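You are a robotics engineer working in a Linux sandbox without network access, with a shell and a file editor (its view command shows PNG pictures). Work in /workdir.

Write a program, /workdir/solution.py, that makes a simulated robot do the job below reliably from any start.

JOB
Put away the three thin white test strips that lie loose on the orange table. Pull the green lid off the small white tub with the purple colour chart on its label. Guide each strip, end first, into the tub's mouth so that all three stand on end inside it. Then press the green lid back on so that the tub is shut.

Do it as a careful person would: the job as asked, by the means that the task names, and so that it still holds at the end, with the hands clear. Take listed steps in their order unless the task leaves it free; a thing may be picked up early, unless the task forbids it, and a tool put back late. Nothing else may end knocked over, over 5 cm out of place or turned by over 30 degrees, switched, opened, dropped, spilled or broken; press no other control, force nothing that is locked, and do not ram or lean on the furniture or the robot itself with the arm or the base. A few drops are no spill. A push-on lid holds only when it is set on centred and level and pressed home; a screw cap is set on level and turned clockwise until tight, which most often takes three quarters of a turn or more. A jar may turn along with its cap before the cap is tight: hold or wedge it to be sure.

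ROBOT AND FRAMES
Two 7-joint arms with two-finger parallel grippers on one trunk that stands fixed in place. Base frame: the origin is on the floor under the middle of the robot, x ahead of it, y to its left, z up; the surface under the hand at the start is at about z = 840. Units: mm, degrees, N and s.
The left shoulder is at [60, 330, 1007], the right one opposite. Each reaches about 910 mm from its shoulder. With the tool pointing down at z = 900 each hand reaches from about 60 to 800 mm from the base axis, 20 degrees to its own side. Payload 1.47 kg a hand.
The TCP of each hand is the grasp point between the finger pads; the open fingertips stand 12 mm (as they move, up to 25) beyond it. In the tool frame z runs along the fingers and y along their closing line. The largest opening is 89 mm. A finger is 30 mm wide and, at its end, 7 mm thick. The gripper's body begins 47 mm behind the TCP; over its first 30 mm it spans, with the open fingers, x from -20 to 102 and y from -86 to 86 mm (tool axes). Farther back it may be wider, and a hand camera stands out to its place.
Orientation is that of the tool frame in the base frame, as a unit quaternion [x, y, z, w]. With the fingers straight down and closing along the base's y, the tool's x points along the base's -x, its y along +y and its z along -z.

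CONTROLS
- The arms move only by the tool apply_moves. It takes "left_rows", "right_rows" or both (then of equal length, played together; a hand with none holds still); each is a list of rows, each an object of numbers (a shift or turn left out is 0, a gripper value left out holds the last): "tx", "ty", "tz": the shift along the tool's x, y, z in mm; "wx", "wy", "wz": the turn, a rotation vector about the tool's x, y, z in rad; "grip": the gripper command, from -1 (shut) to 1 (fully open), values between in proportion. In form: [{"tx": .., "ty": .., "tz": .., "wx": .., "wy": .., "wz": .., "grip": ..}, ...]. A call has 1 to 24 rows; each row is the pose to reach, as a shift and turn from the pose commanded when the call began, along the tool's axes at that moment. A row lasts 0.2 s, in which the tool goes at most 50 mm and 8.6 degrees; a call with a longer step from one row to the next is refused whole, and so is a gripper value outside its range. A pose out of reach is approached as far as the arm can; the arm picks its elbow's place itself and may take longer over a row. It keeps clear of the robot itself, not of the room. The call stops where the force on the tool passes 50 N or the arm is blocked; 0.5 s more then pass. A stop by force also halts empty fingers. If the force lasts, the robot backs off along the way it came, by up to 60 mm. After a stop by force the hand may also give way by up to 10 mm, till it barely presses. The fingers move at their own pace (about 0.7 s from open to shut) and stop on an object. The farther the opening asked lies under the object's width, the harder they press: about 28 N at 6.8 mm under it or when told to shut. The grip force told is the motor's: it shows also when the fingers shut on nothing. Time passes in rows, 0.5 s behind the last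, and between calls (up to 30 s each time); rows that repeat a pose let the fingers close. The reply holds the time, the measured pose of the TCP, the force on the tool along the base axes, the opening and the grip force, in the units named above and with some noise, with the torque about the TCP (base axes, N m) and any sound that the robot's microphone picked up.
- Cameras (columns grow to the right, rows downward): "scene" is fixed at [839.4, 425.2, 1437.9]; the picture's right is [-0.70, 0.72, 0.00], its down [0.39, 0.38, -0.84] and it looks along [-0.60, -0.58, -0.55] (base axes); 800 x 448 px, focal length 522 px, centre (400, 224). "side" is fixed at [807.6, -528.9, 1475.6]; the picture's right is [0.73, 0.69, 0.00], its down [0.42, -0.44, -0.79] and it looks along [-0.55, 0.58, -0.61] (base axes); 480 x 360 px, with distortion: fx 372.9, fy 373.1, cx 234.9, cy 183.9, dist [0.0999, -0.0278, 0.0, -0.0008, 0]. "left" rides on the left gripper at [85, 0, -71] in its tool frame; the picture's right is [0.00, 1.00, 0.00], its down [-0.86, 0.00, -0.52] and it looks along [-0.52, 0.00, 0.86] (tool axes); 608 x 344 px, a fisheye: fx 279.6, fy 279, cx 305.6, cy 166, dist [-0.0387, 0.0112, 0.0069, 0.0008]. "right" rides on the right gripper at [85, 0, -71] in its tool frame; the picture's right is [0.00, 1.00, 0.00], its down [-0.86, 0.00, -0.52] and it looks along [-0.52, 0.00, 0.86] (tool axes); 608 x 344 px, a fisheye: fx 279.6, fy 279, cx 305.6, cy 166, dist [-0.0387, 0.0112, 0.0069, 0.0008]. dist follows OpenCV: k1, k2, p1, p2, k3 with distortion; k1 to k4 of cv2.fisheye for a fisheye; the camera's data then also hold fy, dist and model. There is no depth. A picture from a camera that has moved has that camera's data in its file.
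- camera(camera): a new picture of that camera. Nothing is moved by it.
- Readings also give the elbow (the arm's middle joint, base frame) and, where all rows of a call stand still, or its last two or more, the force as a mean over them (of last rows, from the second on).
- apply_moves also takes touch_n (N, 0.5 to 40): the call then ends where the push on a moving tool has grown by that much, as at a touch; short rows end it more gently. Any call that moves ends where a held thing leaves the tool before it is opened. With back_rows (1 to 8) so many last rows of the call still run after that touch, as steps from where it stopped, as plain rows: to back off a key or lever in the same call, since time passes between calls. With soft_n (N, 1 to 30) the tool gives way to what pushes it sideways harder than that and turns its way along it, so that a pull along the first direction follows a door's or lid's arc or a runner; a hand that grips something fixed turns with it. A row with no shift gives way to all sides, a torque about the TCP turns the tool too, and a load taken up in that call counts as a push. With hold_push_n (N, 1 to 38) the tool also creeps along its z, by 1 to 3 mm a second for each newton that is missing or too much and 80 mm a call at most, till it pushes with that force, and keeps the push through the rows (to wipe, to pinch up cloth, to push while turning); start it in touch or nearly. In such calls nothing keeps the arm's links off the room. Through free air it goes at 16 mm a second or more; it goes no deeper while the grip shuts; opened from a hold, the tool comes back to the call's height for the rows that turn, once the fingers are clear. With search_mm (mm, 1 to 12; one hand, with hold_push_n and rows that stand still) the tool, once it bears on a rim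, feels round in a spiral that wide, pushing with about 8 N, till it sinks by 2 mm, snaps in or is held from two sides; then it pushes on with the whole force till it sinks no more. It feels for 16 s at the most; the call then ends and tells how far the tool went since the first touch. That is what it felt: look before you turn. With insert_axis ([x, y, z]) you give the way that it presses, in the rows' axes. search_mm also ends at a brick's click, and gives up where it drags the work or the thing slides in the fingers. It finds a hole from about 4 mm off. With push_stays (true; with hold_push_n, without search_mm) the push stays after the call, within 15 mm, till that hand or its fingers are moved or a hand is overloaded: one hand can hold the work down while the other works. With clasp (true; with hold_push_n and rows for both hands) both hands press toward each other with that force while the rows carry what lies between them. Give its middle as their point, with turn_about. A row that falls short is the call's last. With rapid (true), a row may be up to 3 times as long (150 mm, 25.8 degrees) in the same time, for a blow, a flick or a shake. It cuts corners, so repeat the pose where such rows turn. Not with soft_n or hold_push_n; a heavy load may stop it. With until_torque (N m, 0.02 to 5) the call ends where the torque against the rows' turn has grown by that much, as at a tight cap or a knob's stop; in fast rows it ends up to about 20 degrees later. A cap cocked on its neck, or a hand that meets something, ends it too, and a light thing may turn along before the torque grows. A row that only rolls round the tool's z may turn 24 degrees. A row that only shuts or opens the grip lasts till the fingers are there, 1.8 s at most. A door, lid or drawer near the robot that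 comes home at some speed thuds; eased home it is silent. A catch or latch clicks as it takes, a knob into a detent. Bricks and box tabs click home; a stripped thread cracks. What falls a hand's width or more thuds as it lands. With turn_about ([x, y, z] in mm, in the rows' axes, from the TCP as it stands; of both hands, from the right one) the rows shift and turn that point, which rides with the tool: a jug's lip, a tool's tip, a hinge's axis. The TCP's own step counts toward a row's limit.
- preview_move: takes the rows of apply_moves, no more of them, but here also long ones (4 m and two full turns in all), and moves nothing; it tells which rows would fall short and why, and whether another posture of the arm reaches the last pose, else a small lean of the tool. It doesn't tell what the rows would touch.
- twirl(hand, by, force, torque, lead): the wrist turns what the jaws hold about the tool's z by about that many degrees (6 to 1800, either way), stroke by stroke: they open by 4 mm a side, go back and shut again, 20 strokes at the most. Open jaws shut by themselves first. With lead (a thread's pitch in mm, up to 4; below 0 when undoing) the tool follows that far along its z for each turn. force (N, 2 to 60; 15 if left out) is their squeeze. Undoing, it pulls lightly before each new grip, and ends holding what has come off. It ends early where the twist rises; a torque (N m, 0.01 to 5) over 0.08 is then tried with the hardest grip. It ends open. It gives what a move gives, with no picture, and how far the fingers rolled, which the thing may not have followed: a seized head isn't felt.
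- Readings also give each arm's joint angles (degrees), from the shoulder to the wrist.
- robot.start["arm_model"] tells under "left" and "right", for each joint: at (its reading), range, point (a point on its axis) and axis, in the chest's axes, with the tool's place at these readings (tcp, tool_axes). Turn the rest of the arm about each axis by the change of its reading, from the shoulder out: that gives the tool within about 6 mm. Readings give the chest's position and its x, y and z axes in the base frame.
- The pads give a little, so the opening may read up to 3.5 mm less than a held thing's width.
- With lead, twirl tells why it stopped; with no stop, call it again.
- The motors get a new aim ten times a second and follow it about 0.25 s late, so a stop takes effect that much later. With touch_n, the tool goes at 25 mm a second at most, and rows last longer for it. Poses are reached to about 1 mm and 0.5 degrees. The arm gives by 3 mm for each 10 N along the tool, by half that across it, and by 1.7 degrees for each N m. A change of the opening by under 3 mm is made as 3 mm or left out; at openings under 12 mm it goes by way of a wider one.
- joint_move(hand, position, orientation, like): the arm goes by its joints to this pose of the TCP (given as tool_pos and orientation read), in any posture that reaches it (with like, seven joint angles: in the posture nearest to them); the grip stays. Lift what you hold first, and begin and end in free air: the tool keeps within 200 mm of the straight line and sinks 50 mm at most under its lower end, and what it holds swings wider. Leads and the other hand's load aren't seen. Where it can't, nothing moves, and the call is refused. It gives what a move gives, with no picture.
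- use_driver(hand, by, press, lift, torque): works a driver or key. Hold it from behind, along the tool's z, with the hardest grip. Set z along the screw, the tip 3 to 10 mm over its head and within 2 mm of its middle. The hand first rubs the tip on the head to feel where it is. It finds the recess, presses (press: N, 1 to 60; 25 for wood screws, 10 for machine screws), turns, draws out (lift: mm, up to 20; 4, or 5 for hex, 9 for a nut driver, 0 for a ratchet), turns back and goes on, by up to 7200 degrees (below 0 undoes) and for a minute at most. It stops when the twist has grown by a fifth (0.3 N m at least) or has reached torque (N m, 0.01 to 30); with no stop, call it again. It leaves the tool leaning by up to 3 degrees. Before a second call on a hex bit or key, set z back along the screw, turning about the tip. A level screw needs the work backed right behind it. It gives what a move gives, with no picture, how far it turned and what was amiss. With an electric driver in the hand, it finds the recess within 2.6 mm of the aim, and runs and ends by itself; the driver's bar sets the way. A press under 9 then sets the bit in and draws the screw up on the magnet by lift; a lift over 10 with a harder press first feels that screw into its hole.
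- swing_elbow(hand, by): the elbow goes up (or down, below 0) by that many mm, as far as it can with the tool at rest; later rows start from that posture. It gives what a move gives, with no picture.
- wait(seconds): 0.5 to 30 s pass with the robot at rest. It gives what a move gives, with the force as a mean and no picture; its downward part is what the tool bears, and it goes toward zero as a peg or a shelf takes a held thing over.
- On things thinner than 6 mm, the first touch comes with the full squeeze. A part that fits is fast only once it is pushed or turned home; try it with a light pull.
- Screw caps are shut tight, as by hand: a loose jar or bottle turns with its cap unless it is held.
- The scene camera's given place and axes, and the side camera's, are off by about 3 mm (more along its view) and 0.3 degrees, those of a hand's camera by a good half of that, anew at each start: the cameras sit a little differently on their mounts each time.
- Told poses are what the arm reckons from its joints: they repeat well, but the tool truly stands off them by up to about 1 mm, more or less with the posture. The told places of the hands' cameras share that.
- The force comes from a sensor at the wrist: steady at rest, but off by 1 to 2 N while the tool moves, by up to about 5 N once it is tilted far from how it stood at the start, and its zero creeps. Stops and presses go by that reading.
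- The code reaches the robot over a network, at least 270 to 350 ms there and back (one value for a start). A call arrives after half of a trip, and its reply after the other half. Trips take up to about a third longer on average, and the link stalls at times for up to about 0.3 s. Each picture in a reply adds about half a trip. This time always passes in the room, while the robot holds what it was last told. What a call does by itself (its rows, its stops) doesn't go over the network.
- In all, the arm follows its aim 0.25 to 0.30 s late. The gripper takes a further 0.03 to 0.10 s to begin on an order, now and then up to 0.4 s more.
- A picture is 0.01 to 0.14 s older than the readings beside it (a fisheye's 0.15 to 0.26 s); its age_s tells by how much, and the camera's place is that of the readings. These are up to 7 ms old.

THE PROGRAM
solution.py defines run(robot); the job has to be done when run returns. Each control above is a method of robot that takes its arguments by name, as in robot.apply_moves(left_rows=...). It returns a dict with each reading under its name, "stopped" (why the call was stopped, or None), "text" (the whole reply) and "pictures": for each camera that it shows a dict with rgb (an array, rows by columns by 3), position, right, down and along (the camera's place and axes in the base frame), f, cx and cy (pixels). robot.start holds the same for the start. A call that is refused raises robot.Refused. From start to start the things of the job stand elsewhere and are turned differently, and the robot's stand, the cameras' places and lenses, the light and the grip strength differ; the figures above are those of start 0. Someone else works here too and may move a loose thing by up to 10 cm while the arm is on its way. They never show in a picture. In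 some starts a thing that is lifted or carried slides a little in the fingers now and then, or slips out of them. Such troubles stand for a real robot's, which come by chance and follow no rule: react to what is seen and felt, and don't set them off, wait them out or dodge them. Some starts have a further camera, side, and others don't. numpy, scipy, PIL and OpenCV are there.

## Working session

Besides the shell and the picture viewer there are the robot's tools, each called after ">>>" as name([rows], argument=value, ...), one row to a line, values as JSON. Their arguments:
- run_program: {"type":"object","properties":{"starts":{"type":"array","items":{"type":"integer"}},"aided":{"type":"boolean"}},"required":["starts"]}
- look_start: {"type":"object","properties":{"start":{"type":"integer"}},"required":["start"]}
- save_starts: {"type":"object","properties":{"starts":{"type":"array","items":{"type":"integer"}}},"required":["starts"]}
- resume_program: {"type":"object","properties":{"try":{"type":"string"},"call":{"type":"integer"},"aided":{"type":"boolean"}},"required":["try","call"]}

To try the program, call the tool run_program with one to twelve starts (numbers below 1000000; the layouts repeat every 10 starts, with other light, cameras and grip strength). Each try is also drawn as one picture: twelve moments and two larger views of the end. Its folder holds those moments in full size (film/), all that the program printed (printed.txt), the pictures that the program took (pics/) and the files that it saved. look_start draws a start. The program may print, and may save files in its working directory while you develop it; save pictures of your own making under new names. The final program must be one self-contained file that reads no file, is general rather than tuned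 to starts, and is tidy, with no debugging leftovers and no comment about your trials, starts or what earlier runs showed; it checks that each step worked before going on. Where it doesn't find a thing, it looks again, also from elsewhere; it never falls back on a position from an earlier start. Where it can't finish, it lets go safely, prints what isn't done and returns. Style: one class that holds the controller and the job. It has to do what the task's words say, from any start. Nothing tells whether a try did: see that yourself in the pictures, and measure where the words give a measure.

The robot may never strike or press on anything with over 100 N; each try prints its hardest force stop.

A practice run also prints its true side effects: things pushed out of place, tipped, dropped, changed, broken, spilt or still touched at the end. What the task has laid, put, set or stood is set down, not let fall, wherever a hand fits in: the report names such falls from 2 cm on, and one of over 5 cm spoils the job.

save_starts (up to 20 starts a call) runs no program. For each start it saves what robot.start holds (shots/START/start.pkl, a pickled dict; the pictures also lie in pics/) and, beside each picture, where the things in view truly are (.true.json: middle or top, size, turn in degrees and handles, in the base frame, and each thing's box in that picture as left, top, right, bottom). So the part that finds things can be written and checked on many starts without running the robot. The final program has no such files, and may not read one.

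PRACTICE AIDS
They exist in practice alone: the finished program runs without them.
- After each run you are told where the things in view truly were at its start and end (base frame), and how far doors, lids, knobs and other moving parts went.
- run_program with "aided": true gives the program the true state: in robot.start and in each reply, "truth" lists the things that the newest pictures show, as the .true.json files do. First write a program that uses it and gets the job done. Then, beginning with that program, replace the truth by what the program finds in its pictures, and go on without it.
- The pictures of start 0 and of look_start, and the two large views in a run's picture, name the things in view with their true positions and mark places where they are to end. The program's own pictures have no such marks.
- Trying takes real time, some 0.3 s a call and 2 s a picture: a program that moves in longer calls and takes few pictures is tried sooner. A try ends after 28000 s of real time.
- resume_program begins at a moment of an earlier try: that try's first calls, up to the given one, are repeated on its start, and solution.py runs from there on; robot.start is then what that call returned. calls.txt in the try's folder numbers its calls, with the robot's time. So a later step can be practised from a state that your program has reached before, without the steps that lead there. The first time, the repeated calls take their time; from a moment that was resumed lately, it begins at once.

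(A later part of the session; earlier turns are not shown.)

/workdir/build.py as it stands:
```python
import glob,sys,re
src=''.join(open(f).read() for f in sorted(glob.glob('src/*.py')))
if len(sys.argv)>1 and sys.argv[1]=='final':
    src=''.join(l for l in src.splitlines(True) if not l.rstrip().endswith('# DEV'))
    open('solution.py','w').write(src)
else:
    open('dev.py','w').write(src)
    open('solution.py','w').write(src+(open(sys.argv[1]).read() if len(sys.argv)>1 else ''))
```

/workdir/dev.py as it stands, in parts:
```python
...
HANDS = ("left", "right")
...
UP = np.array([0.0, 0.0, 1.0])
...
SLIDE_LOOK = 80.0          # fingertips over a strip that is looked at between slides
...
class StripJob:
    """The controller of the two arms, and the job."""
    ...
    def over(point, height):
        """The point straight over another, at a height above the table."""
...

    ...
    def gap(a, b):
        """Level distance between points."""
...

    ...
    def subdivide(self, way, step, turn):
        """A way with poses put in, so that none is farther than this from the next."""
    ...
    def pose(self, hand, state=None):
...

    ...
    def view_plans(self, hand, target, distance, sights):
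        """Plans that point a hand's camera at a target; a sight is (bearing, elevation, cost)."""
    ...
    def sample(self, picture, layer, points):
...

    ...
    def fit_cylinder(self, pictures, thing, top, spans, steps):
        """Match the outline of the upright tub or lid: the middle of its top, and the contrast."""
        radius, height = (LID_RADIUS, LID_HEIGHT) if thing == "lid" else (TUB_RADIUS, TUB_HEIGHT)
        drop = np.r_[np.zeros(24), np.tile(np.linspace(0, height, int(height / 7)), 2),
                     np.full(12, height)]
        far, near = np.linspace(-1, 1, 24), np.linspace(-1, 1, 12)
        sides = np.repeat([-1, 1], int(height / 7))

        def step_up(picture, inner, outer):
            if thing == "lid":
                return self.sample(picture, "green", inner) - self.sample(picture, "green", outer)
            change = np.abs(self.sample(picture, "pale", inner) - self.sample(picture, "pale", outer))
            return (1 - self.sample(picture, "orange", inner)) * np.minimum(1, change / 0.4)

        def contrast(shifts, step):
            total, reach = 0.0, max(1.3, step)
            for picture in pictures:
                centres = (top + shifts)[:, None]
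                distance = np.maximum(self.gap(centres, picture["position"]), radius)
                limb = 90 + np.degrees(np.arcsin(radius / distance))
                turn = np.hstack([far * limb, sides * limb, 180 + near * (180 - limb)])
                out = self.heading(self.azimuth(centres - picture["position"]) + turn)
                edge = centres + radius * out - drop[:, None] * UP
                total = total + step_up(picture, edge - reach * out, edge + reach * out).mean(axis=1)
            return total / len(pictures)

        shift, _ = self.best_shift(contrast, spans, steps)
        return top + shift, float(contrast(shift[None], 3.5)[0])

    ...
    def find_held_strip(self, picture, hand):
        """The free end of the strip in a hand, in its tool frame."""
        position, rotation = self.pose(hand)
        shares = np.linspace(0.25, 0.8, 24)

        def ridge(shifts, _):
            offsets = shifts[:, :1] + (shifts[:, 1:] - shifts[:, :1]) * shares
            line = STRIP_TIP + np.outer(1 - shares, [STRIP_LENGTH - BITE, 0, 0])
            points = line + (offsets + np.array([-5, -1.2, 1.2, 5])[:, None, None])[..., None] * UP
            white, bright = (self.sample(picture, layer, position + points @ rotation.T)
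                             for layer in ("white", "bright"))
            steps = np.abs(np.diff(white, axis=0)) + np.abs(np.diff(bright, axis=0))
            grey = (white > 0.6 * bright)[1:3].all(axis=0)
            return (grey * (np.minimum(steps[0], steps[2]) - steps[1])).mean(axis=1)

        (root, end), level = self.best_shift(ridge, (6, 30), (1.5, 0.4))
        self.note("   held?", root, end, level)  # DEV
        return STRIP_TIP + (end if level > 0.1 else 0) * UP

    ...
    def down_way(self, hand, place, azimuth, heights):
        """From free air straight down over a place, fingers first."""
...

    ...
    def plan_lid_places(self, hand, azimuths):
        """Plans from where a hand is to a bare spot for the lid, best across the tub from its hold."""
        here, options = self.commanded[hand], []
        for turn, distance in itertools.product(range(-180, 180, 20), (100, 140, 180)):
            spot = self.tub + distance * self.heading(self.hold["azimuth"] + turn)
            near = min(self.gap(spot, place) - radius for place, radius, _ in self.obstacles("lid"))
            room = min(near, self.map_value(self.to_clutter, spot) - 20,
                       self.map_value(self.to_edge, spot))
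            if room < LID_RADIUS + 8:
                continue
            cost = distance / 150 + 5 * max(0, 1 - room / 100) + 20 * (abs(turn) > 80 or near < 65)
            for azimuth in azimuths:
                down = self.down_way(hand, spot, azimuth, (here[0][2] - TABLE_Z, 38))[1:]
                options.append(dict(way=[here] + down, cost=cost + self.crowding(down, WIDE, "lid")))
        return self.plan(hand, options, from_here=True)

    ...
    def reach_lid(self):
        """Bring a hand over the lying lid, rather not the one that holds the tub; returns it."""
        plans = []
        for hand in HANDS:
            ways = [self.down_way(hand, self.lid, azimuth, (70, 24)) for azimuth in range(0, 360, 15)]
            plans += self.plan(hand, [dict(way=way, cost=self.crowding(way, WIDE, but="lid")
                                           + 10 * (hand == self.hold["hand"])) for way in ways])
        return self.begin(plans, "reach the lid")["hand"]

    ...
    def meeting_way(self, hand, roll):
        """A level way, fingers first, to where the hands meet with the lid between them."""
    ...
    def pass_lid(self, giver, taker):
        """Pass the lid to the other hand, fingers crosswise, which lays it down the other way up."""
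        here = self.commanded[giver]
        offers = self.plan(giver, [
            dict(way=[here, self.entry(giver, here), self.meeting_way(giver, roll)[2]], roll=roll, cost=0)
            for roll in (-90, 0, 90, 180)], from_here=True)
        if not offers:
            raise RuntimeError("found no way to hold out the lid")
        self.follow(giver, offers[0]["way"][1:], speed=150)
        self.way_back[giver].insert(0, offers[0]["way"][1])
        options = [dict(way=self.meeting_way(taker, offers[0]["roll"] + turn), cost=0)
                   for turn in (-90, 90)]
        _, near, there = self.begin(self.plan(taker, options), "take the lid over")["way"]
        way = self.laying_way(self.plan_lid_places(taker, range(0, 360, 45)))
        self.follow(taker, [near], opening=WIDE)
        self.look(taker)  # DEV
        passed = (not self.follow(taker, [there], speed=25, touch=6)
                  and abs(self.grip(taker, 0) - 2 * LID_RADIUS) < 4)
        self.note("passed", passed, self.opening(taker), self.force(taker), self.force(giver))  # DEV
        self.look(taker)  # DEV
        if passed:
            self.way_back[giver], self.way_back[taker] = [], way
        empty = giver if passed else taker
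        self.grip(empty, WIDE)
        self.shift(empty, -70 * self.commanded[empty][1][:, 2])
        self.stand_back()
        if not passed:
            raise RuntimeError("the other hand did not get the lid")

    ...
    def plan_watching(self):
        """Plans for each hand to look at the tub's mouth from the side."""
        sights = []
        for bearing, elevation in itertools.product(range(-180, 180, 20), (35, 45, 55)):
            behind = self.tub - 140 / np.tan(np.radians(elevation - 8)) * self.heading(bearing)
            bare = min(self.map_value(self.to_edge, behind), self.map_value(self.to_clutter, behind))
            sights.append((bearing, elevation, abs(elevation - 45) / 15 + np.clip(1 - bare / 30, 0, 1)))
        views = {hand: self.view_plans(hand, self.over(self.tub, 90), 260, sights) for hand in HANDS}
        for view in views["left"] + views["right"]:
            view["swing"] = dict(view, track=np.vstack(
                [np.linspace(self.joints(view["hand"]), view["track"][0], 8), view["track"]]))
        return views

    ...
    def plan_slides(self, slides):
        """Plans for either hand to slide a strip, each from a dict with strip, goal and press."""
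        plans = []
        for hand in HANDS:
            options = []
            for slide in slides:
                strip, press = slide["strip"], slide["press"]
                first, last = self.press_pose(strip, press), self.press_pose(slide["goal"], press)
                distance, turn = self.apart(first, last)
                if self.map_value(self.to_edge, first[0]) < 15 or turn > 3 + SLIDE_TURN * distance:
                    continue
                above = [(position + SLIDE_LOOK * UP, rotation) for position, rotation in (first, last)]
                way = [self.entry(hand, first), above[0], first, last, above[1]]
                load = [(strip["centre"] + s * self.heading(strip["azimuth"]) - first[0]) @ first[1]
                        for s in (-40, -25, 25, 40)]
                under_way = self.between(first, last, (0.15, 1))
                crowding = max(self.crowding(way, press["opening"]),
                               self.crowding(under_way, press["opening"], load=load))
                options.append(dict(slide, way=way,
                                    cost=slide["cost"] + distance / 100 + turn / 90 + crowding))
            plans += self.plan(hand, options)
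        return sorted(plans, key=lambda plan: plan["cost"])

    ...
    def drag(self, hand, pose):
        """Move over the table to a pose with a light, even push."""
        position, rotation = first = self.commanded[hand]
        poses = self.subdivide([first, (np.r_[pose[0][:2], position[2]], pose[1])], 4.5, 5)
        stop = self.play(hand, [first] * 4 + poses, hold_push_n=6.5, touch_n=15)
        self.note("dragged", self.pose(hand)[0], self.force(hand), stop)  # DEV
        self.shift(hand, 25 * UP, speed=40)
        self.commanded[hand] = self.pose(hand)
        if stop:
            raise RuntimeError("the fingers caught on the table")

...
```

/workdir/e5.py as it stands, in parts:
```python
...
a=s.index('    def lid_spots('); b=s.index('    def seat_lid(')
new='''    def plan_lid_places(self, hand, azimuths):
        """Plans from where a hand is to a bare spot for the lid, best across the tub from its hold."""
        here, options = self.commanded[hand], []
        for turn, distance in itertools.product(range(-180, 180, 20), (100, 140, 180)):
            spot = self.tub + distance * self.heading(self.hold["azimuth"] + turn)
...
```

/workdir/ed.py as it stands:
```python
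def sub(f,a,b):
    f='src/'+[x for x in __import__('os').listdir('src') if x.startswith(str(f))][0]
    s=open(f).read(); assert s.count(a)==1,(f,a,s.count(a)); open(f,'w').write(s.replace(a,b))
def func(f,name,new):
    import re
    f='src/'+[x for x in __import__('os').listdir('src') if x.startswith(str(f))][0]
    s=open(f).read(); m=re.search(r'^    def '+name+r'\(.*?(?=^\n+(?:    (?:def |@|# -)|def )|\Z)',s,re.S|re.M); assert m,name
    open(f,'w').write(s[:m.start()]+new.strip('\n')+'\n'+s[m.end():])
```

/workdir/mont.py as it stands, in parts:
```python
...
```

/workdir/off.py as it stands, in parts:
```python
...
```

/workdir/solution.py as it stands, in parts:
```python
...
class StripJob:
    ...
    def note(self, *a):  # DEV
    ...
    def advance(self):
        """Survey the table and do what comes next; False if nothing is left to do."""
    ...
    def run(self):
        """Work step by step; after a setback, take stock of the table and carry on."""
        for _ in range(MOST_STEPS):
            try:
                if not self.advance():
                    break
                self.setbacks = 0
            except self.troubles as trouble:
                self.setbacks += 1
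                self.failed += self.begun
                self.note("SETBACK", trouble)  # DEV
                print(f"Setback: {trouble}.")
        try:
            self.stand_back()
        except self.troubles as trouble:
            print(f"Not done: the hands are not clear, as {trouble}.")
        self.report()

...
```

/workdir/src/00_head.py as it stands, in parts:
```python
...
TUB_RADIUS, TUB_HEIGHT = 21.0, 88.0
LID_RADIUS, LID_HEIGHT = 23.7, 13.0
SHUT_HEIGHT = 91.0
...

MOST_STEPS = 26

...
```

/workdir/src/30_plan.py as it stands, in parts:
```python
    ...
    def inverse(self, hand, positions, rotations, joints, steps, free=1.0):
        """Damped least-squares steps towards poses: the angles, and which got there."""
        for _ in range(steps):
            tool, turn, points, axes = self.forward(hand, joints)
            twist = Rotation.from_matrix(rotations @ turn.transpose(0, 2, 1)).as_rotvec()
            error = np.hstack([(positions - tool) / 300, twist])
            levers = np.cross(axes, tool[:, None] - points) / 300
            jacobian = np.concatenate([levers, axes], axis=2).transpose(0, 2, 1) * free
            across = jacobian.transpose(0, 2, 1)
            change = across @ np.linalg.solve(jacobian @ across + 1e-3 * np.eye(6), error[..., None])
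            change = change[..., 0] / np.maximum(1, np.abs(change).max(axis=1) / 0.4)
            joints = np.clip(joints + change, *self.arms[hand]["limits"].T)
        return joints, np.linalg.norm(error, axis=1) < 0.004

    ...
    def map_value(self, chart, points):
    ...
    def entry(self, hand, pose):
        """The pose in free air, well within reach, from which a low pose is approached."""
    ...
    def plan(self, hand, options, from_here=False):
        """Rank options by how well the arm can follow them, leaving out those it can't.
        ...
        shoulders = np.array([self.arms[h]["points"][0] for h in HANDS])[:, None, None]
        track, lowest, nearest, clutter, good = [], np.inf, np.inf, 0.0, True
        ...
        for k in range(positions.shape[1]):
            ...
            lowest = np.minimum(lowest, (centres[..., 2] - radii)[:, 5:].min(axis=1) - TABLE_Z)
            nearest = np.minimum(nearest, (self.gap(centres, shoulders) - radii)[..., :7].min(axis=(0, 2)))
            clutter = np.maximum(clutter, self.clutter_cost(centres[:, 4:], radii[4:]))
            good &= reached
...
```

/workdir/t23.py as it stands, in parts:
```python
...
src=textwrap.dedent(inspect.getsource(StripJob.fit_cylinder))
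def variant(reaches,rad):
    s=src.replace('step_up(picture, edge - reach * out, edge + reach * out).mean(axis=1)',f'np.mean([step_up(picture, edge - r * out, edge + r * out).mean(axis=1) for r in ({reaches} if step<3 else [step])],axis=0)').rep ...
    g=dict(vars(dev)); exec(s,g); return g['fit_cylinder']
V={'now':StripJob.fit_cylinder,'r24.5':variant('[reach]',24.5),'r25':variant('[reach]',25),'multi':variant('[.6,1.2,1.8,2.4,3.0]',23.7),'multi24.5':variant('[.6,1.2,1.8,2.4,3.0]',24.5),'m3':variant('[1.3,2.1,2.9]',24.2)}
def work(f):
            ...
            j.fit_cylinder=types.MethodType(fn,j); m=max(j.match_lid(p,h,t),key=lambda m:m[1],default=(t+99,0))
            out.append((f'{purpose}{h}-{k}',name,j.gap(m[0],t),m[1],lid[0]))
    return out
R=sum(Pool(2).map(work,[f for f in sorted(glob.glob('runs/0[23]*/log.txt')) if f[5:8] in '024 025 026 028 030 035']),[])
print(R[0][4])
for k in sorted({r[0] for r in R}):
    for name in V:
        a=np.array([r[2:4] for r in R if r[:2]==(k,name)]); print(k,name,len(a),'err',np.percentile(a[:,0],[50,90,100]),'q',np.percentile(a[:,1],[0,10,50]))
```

```bash
cd /workdir && python3 - <<'EOF'
import re
s=open('t23.py').read()
s=s.replace("def variant(reaches,rad):","def variant(reaches,rad,d=0):").replace("    g=dict(vars(dev))","    s=s.replace('np.zeros(24)',f'np.full(24,{d})')\n    g=dict(vars(dev))")
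s=re.sub(r"V=\{.*\n","M='[.8,1.6,2.4]'\nV={'now':StripJob.fit_cylinder,'r23.2':variant('[reach]',23.2),'m23.3':variant(M,23.3),'m23':variant(M,23),'m23.4d.7':variant(M,23.4,.7),'m23.4d1.3':variant(M,23.4,1.3)}\n",s)
s=s.replace("m[1],lid[0]))","m[1],(run,st,l.split()[2])))").replace("print(R[0][4])","R=[r for r in R if r[0]!='reach13-3']").replace("[0,10,50]))","[0,10,50]),max((r for r in R if r[:2]==(k,name)),key=lambda r:r[2])[4])")
open('t23.py','w').write(s)
EOF
OMP_NUM_THREADS=1 timeout 560 python3 t23.py
```

```text
hold91-1 now 70 err [1.62 2.51 4.36] q [0.7  0.76 0.83] (35, 28, '8')
hold91-1 r23.2 70 err [1.32 2.17 3.3 ] q [0.7  0.84 0.88] (35, 28, '8')
hold91-1 m23.3 70 err [1.34 2.19 3.09] q [0.73 0.83 0.88] (28, 37, '5')
hold91-1 m23 70 err [1.26 2.19 3.3 ] q [0.74 0.87 0.9 ] (28, 37, '5')
hold91-1 m23.4d.7 70 err [1.41 2.23 3.51] q [0.74 0.85 0.89] (28, 37, '5')
hold91-1 m23.4d1.3 70 err [1.48 2.5  3.91] q [0.75 0.86 0.9 ] (28, 37, '5')
hold91-2 now 70 err [ 3.98  6.39 11.58] q [0.39 0.71 0.8 ] (28, 33, '64')
hold91-2 r23.2 70 err [ 3.21  6.07 11.63] q [0.4  0.78 0.96] (28, 33, '64')
hold91-2 m23.3 70 err [ 3.19  6.11 10.78] q [0.42 0.76 0.98] (28, 33, '64')
hold91-2 m23 70 err [2.64 5.23 7.93] q [0.34 0.83 0.99] (35, 28, '9')
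hold91-2 m23.4d.7 70 err [1.93 4.44 9.9 ] q [0.43 0.91 1.  ] (28, 33, '64')
hold91-2 m23.4d1.3 70 err [1.43 2.92 5.43] q [0.33 0.98 1.  ] (28, 27, '40')
hold91-3 now 68 err [1.49 2.79 5.8 ] q [0.48 0.65 0.83] (35, 28, '10')
hold91-3 r23.2 68 err [1.29 2.65 4.27] q [0.76 0.86 0.89] (28, 33, '69')
hold91-3 m23.3 68 err [0.95 1.95 3.97] q [0.73 0.87 0.89] (28, 33, '69')
hold91-3 m23 68 err [1.22 2.07 3.64] q [0.78 0.87 0.89] (28, 33, '69')
hold91-3 m23.4d.7 68 err [0.92 2.13 4.02] q [0.78 0.88 0.91] (28, 33, '69')
hold91-3 m23.4d1.3 68 err [1.11 2.13 4.22] q [0.78 0.91 0.94] (28, 33, '69')
reach13-1 now 68 err [1.14 1.93 2.8 ] q [0.82 0.91 0.96] (35, 19, '48')
reach13-1 r23.2 68 err [1.2  1.79 2.44] q [0.99 1.   1.  ] (35, 28, '66')
reach13-1 m23.3 68 err [1.04 1.78 2.25] q [0.98 1.   1.  ] (35, 28, '66')
reach13-1 m23 68 err [1.13 1.86 2.45] q [0.99 1.   1.  ] (35, 28, '66')
reach13-1 m23.4d.7 68 err [1.06 1.82 2.31] q [0.99 1.   1.  ] (35, 28, '66')
reach13-1 m23.4d1.3 68 err [1.18 1.92 2.55] q [0.99 1.   1.  ] (35, 28, '66')
reach13-2 now 67 err [1.65 2.77 4.35] q [0.71 0.82 0.95] (35, 19, '49')
reach13-2 r23.2 67 err [1.06 1.98 3.52] q [0.89 0.95 0.99] (35, 19, '49')
reach13-2 m23.3 67 err [1.31 2.18 3.47] q [0.85 0.93 0.98] (35, 19, '49')
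reach13-2 m23 67 err [1.01 1.78 3.05] q [0.88 0.95 0.99] (35, 19, '49')
reach13-2 m23.4d.7 67 err [0.86 1.52 2.69] q [0.88 0.95 0.99] (35, 19, '49')
reach13-2 m23.4d1.3 67 err [0.74 1.36 1.89] q [0.91 0.96 0.99] (35, 19, '49')
reach91-1 now 65 err [0.87 1.58 6.8 ] q [0.76 0.86 0.88] (28, 33, '70')
reach91-1 r23.2 65 err [0.74 1.44 7.45] q [0.78 0.85 0.88] (28, 33, '70')
reach91-1 m23.3 65 err [0.78 1.41 6.24] q [0.81 0.85 0.88] (28, 33, '70')
reach91-1 m23 65 err [0.71 1.39 6.06] q [0.81 0.84 0.87] (28, 33, '70')
reach91-1 m23.4d.7 65 err [0.81 1.51 6.84] q [0.81 0.85 0.88] (28, 33, '70')
reach91-1 m23.4d1.3 65 err [1.   1.77 5.34] q [0.82 0.85 0.88] (28, 33, '70')
```

```bash
cd /workdir && cat > e9.py <<'EOF'
from ed import *
sub('00','LID_RADIUS, LID_HEIGHT = 23.7, 13.0','LID_RADIUS, LID_HEIGHT, LID_BEVEL = 23.4, 13.0, 1.2')
sub('60','''        radius, height = (LID_RADIUS, LID_HEIGHT) if thing == "lid" else (TUB_RADIUS, TUB_HEIGHT)
        drop = np.r_[np.zeros(24), np.tile''','''        radius, height, bevel = ((LID_RADIUS, LID_HEIGHT, LID_BEVEL) if thing == "lid"
                                 else (TUB_RADIUS, TUB_HEIGHT, 0.0))
        drop = np.r_[np.full(24, bevel), np.tile''')
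sub('60','''            total, reach = 0.0, max(1.3, step)
''','''            total, reach = 0.0, np.maximum([0.9, 2.0][step >= 2:], step)[:, None, None, None]
''')
sub('60','''                total = total + step_up(picture, edge - reach * out, edge + reach * out).mean(axis=1)
''','''                total += step_up(picture, edge - reach * out, edge + reach * out).mean(axis=(0, 2))
''')
sub('60','np.maximum([0.9, 2.0][step >= 2:], step)[:, None, None, None]','np.reshape([step] if step >= 2 else [0.9, 2.0], (-1, 1, 1, 1))')
EOF
sed -i 's/Pool(8)/Pool(2)/' t13.py; OMP_NUM_THREADS=1 python3 t13.py | cut -c1-110; grep -q LID_BEVEL src/00_head.py || python3 e9.py; python3 build.py; echo; OMP_NUM_THREADS=1 python3 t13.py | cut -c1-160
```

```text
FALSE-get 45 q [-0.56 -0.54 -0.39 -0.24] err [0. 0. 0.] [(28, 31, 20), (26, 21, 20), (24, 9, 20)] (28, 31, 20)
FALSE-hold 36 q [-0.67 -0.48 -0.35 -0.24] err [0. 0. 0.] [(26, 20, 50), (30, 48, 43), (30, 41, 40)] (26, 20, 5
held 162 q [0.07 0.19 0.35 0.46] err [0.5  1.36 2.74] [(26, 25, 27), (24, 1, 32), (26, 21, 20)] (26, 28, 18)
heldend 162 q [-16.1  -11.13  -6.27  -3.  ] err [0.31 0.79 1.31] [(28, 25, 29), (28, 30, 14), (26, 18, 20)] (2
heldx 162 q [-44.7  -43.27 -42.28 -41.04] err [-41.04 -39.52 -36.06] [(28, 39, 26), (30, 43, 38), (30, 40, 20)
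lidoff-park 125 q [0.18 0.29 0.36 0.76] err [ 3.   11.82 16.02] [(26, 28, 15), (26, 22, 15), (30, 48, 40)] (26
lidoff-reach 112 q [0.71 0.75 0.85 0.96] err [1.48 2.51 3.97] [(24, 2, 55), (24, 4, 34), (26, 25, 51)] (26, 25
lidon-hold 181 q [0.27 0.58 0.71 0.83] err [1.86 4.97 7.25] [(28, 33, 64), (28, 33, 68), (30, 41, 7)] (28, 31,
lidon-park 68 q [0.31 0.39 0.58 0.75] err [ 3.25  6.67 11.06] [(30, 45, 45), (30, 48, 50), (24, 2, 60)] (24, 2
lidon-reach 57 q [0.63 0.83 0.85 0.88] err [0.82 1.4  2.52] [(28, 33, 70), (26, 20, 19), (24, 2, 8)] (28, 25, 
mouth-get 162 q [0.69 0.73 0.86 0.96] err [1.2  2.49 4.11] [(26, 25, 27), (24, 1, 32), (26, 21, 20)] (30, 27, 
mouth-hold 170 q [0.5  0.59 0.69 0.83] err [1.56 2.96 5.61] [(28, 25, 34), (26, 25, 44), (26, 25, 48)] (30, 41

FALSE-get 43 q [-0.55 -0.55 -0.39 -0.27] err [0. 0. 0.] [(28, 31, 20), (26, 21, 20), (24, 9, 20)] (28, 31, 20)
FALSE-hold 37 q [-0.67 -0.53 -0.38 -0.17] err [0. 0. 0.] [(26, 20, 50), (30, 48, 43), (30, 41, 40)] (26, 20, 50)
held 162 q [0.07 0.19 0.35 0.46] err [0.5  1.36 2.74] [(26, 25, 27), (24, 1, 32), (26, 21, 20)] (26, 28, 18)
heldend 162 q [-16.1  -11.13  -6.27  -3.  ] err [0.31 0.79 1.31] [(28, 25, 29), (28, 30, 14), (26, 18, 20)] (24, 1, 42)
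heldx 162 q [-44.7  -43.27 -42.28 -41.04] err [-41.04 -39.52 -36.06] [(28, 39, 26), (30, 43, 38), (30, 40, 20)] (25, 15, 30)
lidoff-park 125 q [0.19 0.29 0.38 0.85] err [ 1.92  9.33 15.74] [(26, 28, 15), (26, 22, 15), (30, 48, 40)] (26, 22, 15)
lidoff-reach 112 q [0.9  0.95 0.98 1.  ] err [0.86 1.7  2.21] [(24, 2, 55), (25, 19, 34), (24, 9, 34)] (28, 34, 33)
lidon-hold 181 q [0.3  0.76 0.87 0.94] err [1.17 2.37 6.8 ] [(28, 33, 64), (28, 33, 68), (28, 33, 69)] (28, 33, 64)
lidon-park 68 q [0.38 0.42 0.68 0.93] err [ 2.38  4.54 10.  ] [(30, 45, 45), (24, 2, 60), (30, 48, 50)] (30, 48, 50)
lidon-reach 57 q [0.71 0.82 0.85 0.87] err [0.87 1.7  3.07] [(28, 33, 70), (26, 20, 19), (26, 29, 8)] (28, 33, 70)
mouth-get 162 q [0.69 0.73 0.86 0.96] err [1.2  2.56 3.9 ] [(26, 25, 27), (24, 1, 32), (28, 31, 20)] (30, 27, 14)
mouth-hold 170 q [0.52 0.58 0.7  0.83] err [1.52 2.81 5.28] [(28, 25, 34), (26, 25, 44), (26, 28, 35)] (28, 31, 36)
```

```bash
cd /workdir && grep -E "SETBACK|b lid|lid\? 91|lowered|searched|pressed|lid height" runs/028_start33/log.txt | sed -E "s/\['strip[^]]*\][^]]*\]//g" | tail -32 | head -20 | cut -c1-120; python3 vw.py 0.7 2 28:33:64,69 28:25:34 26:25:44
```

```text
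406    lid? 91.0 [388.1 162.1 931. ] 0.31
559    lid? 91.0 [372.9 161.8 931. ] 0.32
589   pic 58 left   ['b lid', [423, 147, 957], 0]
595 lowered [-0.2  -0.35 -1.9 ] [0.  0.3 0.7]
613 searched [ -1.     4.85 -10.9 ] [ -4.2 -10.3   8.6]
622 pressed 25 [-0.05  9.55 -6.3 ] [-0.3 -0.6  0.5]        snap
629 lid height [ 0.05  9.95 -6.1 ] [ 0.8 -1.8 -2.3]
630   pic 60 right ['p tub', [427, 146, 884], 0]    ['b lid', [425, 149, 949], 0]
630 SETBACK the lid did not go home
650   pic 61 left ['p tub', [425, 147, 884], 0]    ['b lid', [422, 153, 930], 24]
650    lid? 91.0 [424.4  145.15 931.  ] 0.87
659    lid? 91.0 [422.4 151.  931. ] 0.71
661    lid? 91.0 [423.25 142.15 931.  ] 0.39
661 SETBACK the tub is not where it was
671    lid? 91.0 [424.4  144.65 931.  ] 0.87
678    lid? 91.0 [423.6 153.  931. ] 0.9
680    lid? 91.0 [423.25 151.5  931.  ] 0.6
683    lid? 91.0 [426.2  155.15 931.  ] 0.72
690   pic 70 left ['p tub', [425, 154, 884], 0]    ['b lid', [421, 161, 930], 24]
690    lid? 91.0 [414.7  158.15 931.  ] 0.75
```

View /workdir/view/a.png

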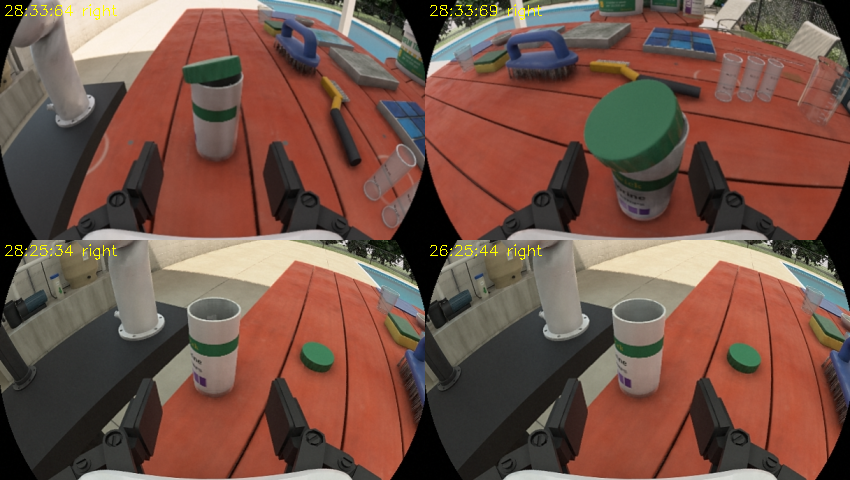

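```bash
cd /workdir && cat > e10.py <<'EOF'
from ed import *
sub('00','MOST_STEPS = 26','MOST_STEPS, MOST_SETBACKS = 40, 12')
sub('90','''                if not self.advance():
''','''                if self.setbacks == MOST_SETBACKS or not self.advance():
''')
EOF
grep -q MOST_SETBACKS src/00_head.py || python3 e10.py; python3 build.py; OMP_NUM_THREADS=1 timeout 500 python3 t16.py; python3 build.py final; python3 - <<'EOF'
import ast,re
s=open('/workdir/solution.py').read(); t=ast.parse(s)
names=[n.name for n in ast.walk(t) if isinstance(n,ast.FunctionDef)]+re.findall(r'\b[A-Z][A-Z_]{2,}\b',s)+re.findall(r'self\.(\w+)',s)
print('once:',{n for n in names if len(re.findall(r'\b'+n+r'\b',s))<2})
for f in ast.walk(t):
    if isinstance(f,ast.FunctionDef):
        st={n.id for n in ast.walk(f) if isinstance(n,ast.Name) and isinstance(n.ctx,ast.Store)}|{a.arg for a in f.args.args}
        ld={n.id for n in ast.walk(f) if isinstance(n,ast.Name) and isinstance(n.ctx,ast.Load)}
        if st-ld-{'_'}: print(f.name,st-ld)
L=s.split('\n'); print(len(L),[ (i+1,len(l)) for i,l in enumerate(L) if len(l)>100]); print([i for i in range(len(L)-2) if not L[i] and not L[i+1]], 'DEV' in s, 'note(' in s, 'open(' in s)
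EOF
grep -n -B2 "# ---" solution.py | grep -vE "^--|-$|# ---" | cut -c1-60
```

```text
321 1.0 [4.38 2.87 0.35] [0 0]
[[26.   20.   14.    1.    4.16  0.    0.13]
 [26.   20.   76.    1.    4.38  0.    0.13]
 [30.   49.   50.    1.    4.35  0.    0.17]]
once: {'MORPH_OPEN', 'MORPH_TOPHAT', '__init__'}
find_held_strip {'root'}
drag {'rotation'}
1417 [(183, 101), (280, 107), (581, 102), (678, 103), (715, 101), (867, 103), (879, 101), (996, 102), (1033, 101), (1036, 106), (1087, 103), (1124, 101), (1125, 104), (1126, 101), (1157, 101), (1241, 104), (1254, 101), (1263, 102)]
[51, 1412] False False False
81-        self.inside = 0
146-                np.degrees(Rotation.from_matrix(first[1]
309-        return room.min()
440-        return self.look(plan["hand"])
525-            self.mount[hand] = self.mount[hand] - shift
749-        return STRIP_TIP + (end if level > 0.1 else 0) *
813-        self.tub = place
988-            raise RuntimeError("the lid did not go home"
1056-            raise RuntimeError("the other hand did not 
1220-        self.shift(hand, 85 * UP, speed=80)
1338-        return self.slide_strip(plans)
```

```bash
cd /workdir && cat > e11.py <<'EOF'
from ed import *
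sub('60','(root, end), level','(_, end), level'); sub('60','"   held?", root,','"   held?", _,')
sub('80','''        position, rotation = first = self.commanded[hand]
        poses = self.subdivide([first, (np.r_[pose[0][:2], position[2]], pose[1])], 4.5, 5)
''','''        first = self.commanded[hand]
        poses = self.subdivide([first, (np.r_[pose[0][:2], first[0][2]], pose[1])], 4.5, 5)
''')
sub('30','''            change = across @ np.linalg.solve(jacobian @ across + 1e-3 * np.eye(6), error[..., None])
''','''            damped = jacobian @ across + 1e-3 * np.eye(6)
            change = across @ np.linalg.solve(damped, error[..., None])
''')
sub('30','''            nearest = np.minimum(nearest, (self.gap(centres, shoulders) - radii)[..., :7].min(axis=(0, 2)))
''','''            to_shoulders = (self.gap(centres, shoulders) - radii)[..., :7]
            nearest = np.minimum(nearest, to_shoulders.min(axis=(0, 2)))
''')
sub('60','''            change = np.abs(self.sample(picture, "pale", inner) - self.sample(picture, "pale", outer))
            return (1 - self.sample(picture, "orange", inner)) * np.minimum(1, change / 0.4)
''','''            change = self.sample(picture, "pale", inner) - self.sample(picture, "pale", outer)
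            return (1 - self.sample(picture, "orange", inner)) * np.minimum(1, abs(change) / 0.4)
''')
sub('70','"""Plans from where a hand is to a bare spot for the lid, best across the tub from its hold."""','"""Plans from where a hand is to bare spots for the lid, best beyond the held tub."""')
sub('70','''            ways = [self.down_way(hand, self.lid, azimuth, (70, 24)) for azimuth in range(0, 360, 15)]
''','''            ways = [self.down_way(hand, self.lid, azimuth, (70, 24))
                    for azimuth in range(0, 360, 15)]
''')
sub('70','"""Pass the lid to the other hand, fingers crosswise, which lays it down the other way up."""','"""Pass the lid to the other hand, which grips it crosswise and lays it down."""')
sub('70','''        here = self.commanded[giver]
        offers = self.plan(giver, [
            dict(way=[here, self.entry(giver, here), self.meeting_way(giver, roll)[2]], roll=roll, cost=0)
            for roll in (-90, 0, 90, 180)], from_here=True)
''','''        up = [self.commanded[giver], self.entry(giver, self.commanded[giver])]
        options = [dict(way=up + self.meeting_way(giver, roll)[2:], roll=roll, cost=0)
                   for roll in (-90, 0, 90, 180)]
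        offers = self.plan(giver, options, from_here=True)
''')
sub('70','insert(0, offers[0]["way"][1])','insert(0, up[1])')
sub('80','''            bare = min(self.map_value(self.to_edge, behind), self.map_value(self.to_clutter, behind))
            sights.append((bearing, elevation, abs(elevation - 45) / 15 + np.clip(1 - bare / 30, 0, 1)))
        views = {hand: self.view_plans(hand, self.over(self.tub, 90), 260, sights) for hand in HANDS}
''','''            bare = min(self.map_value(chart, behind) for chart in (self.to_edge, self.to_clutter))
            cost = abs(elevation - 45) / 15 + np.clip(1 - bare / 30, 0, 1)
            sights.append((bearing, elevation, cost))
        mouth = self.over(self.tub, TUB_HEIGHT + 2)
        views = {hand: self.view_plans(hand, mouth, 260, sights) for hand in HANDS}
''')
sub('80','''above = [(position + SLIDE_LOOK * UP, rotation) for position, rotation in (first, last)]''','''above = [(pose[0] + SLIDE_LOOK * UP, pose[1]) for pose in (first, last)]''')
EOF
grep -q "damped = " src/30_plan.py || python3 e11.py; python3 build.py && python3 -c "import solution"
```

```text
(no output)
```

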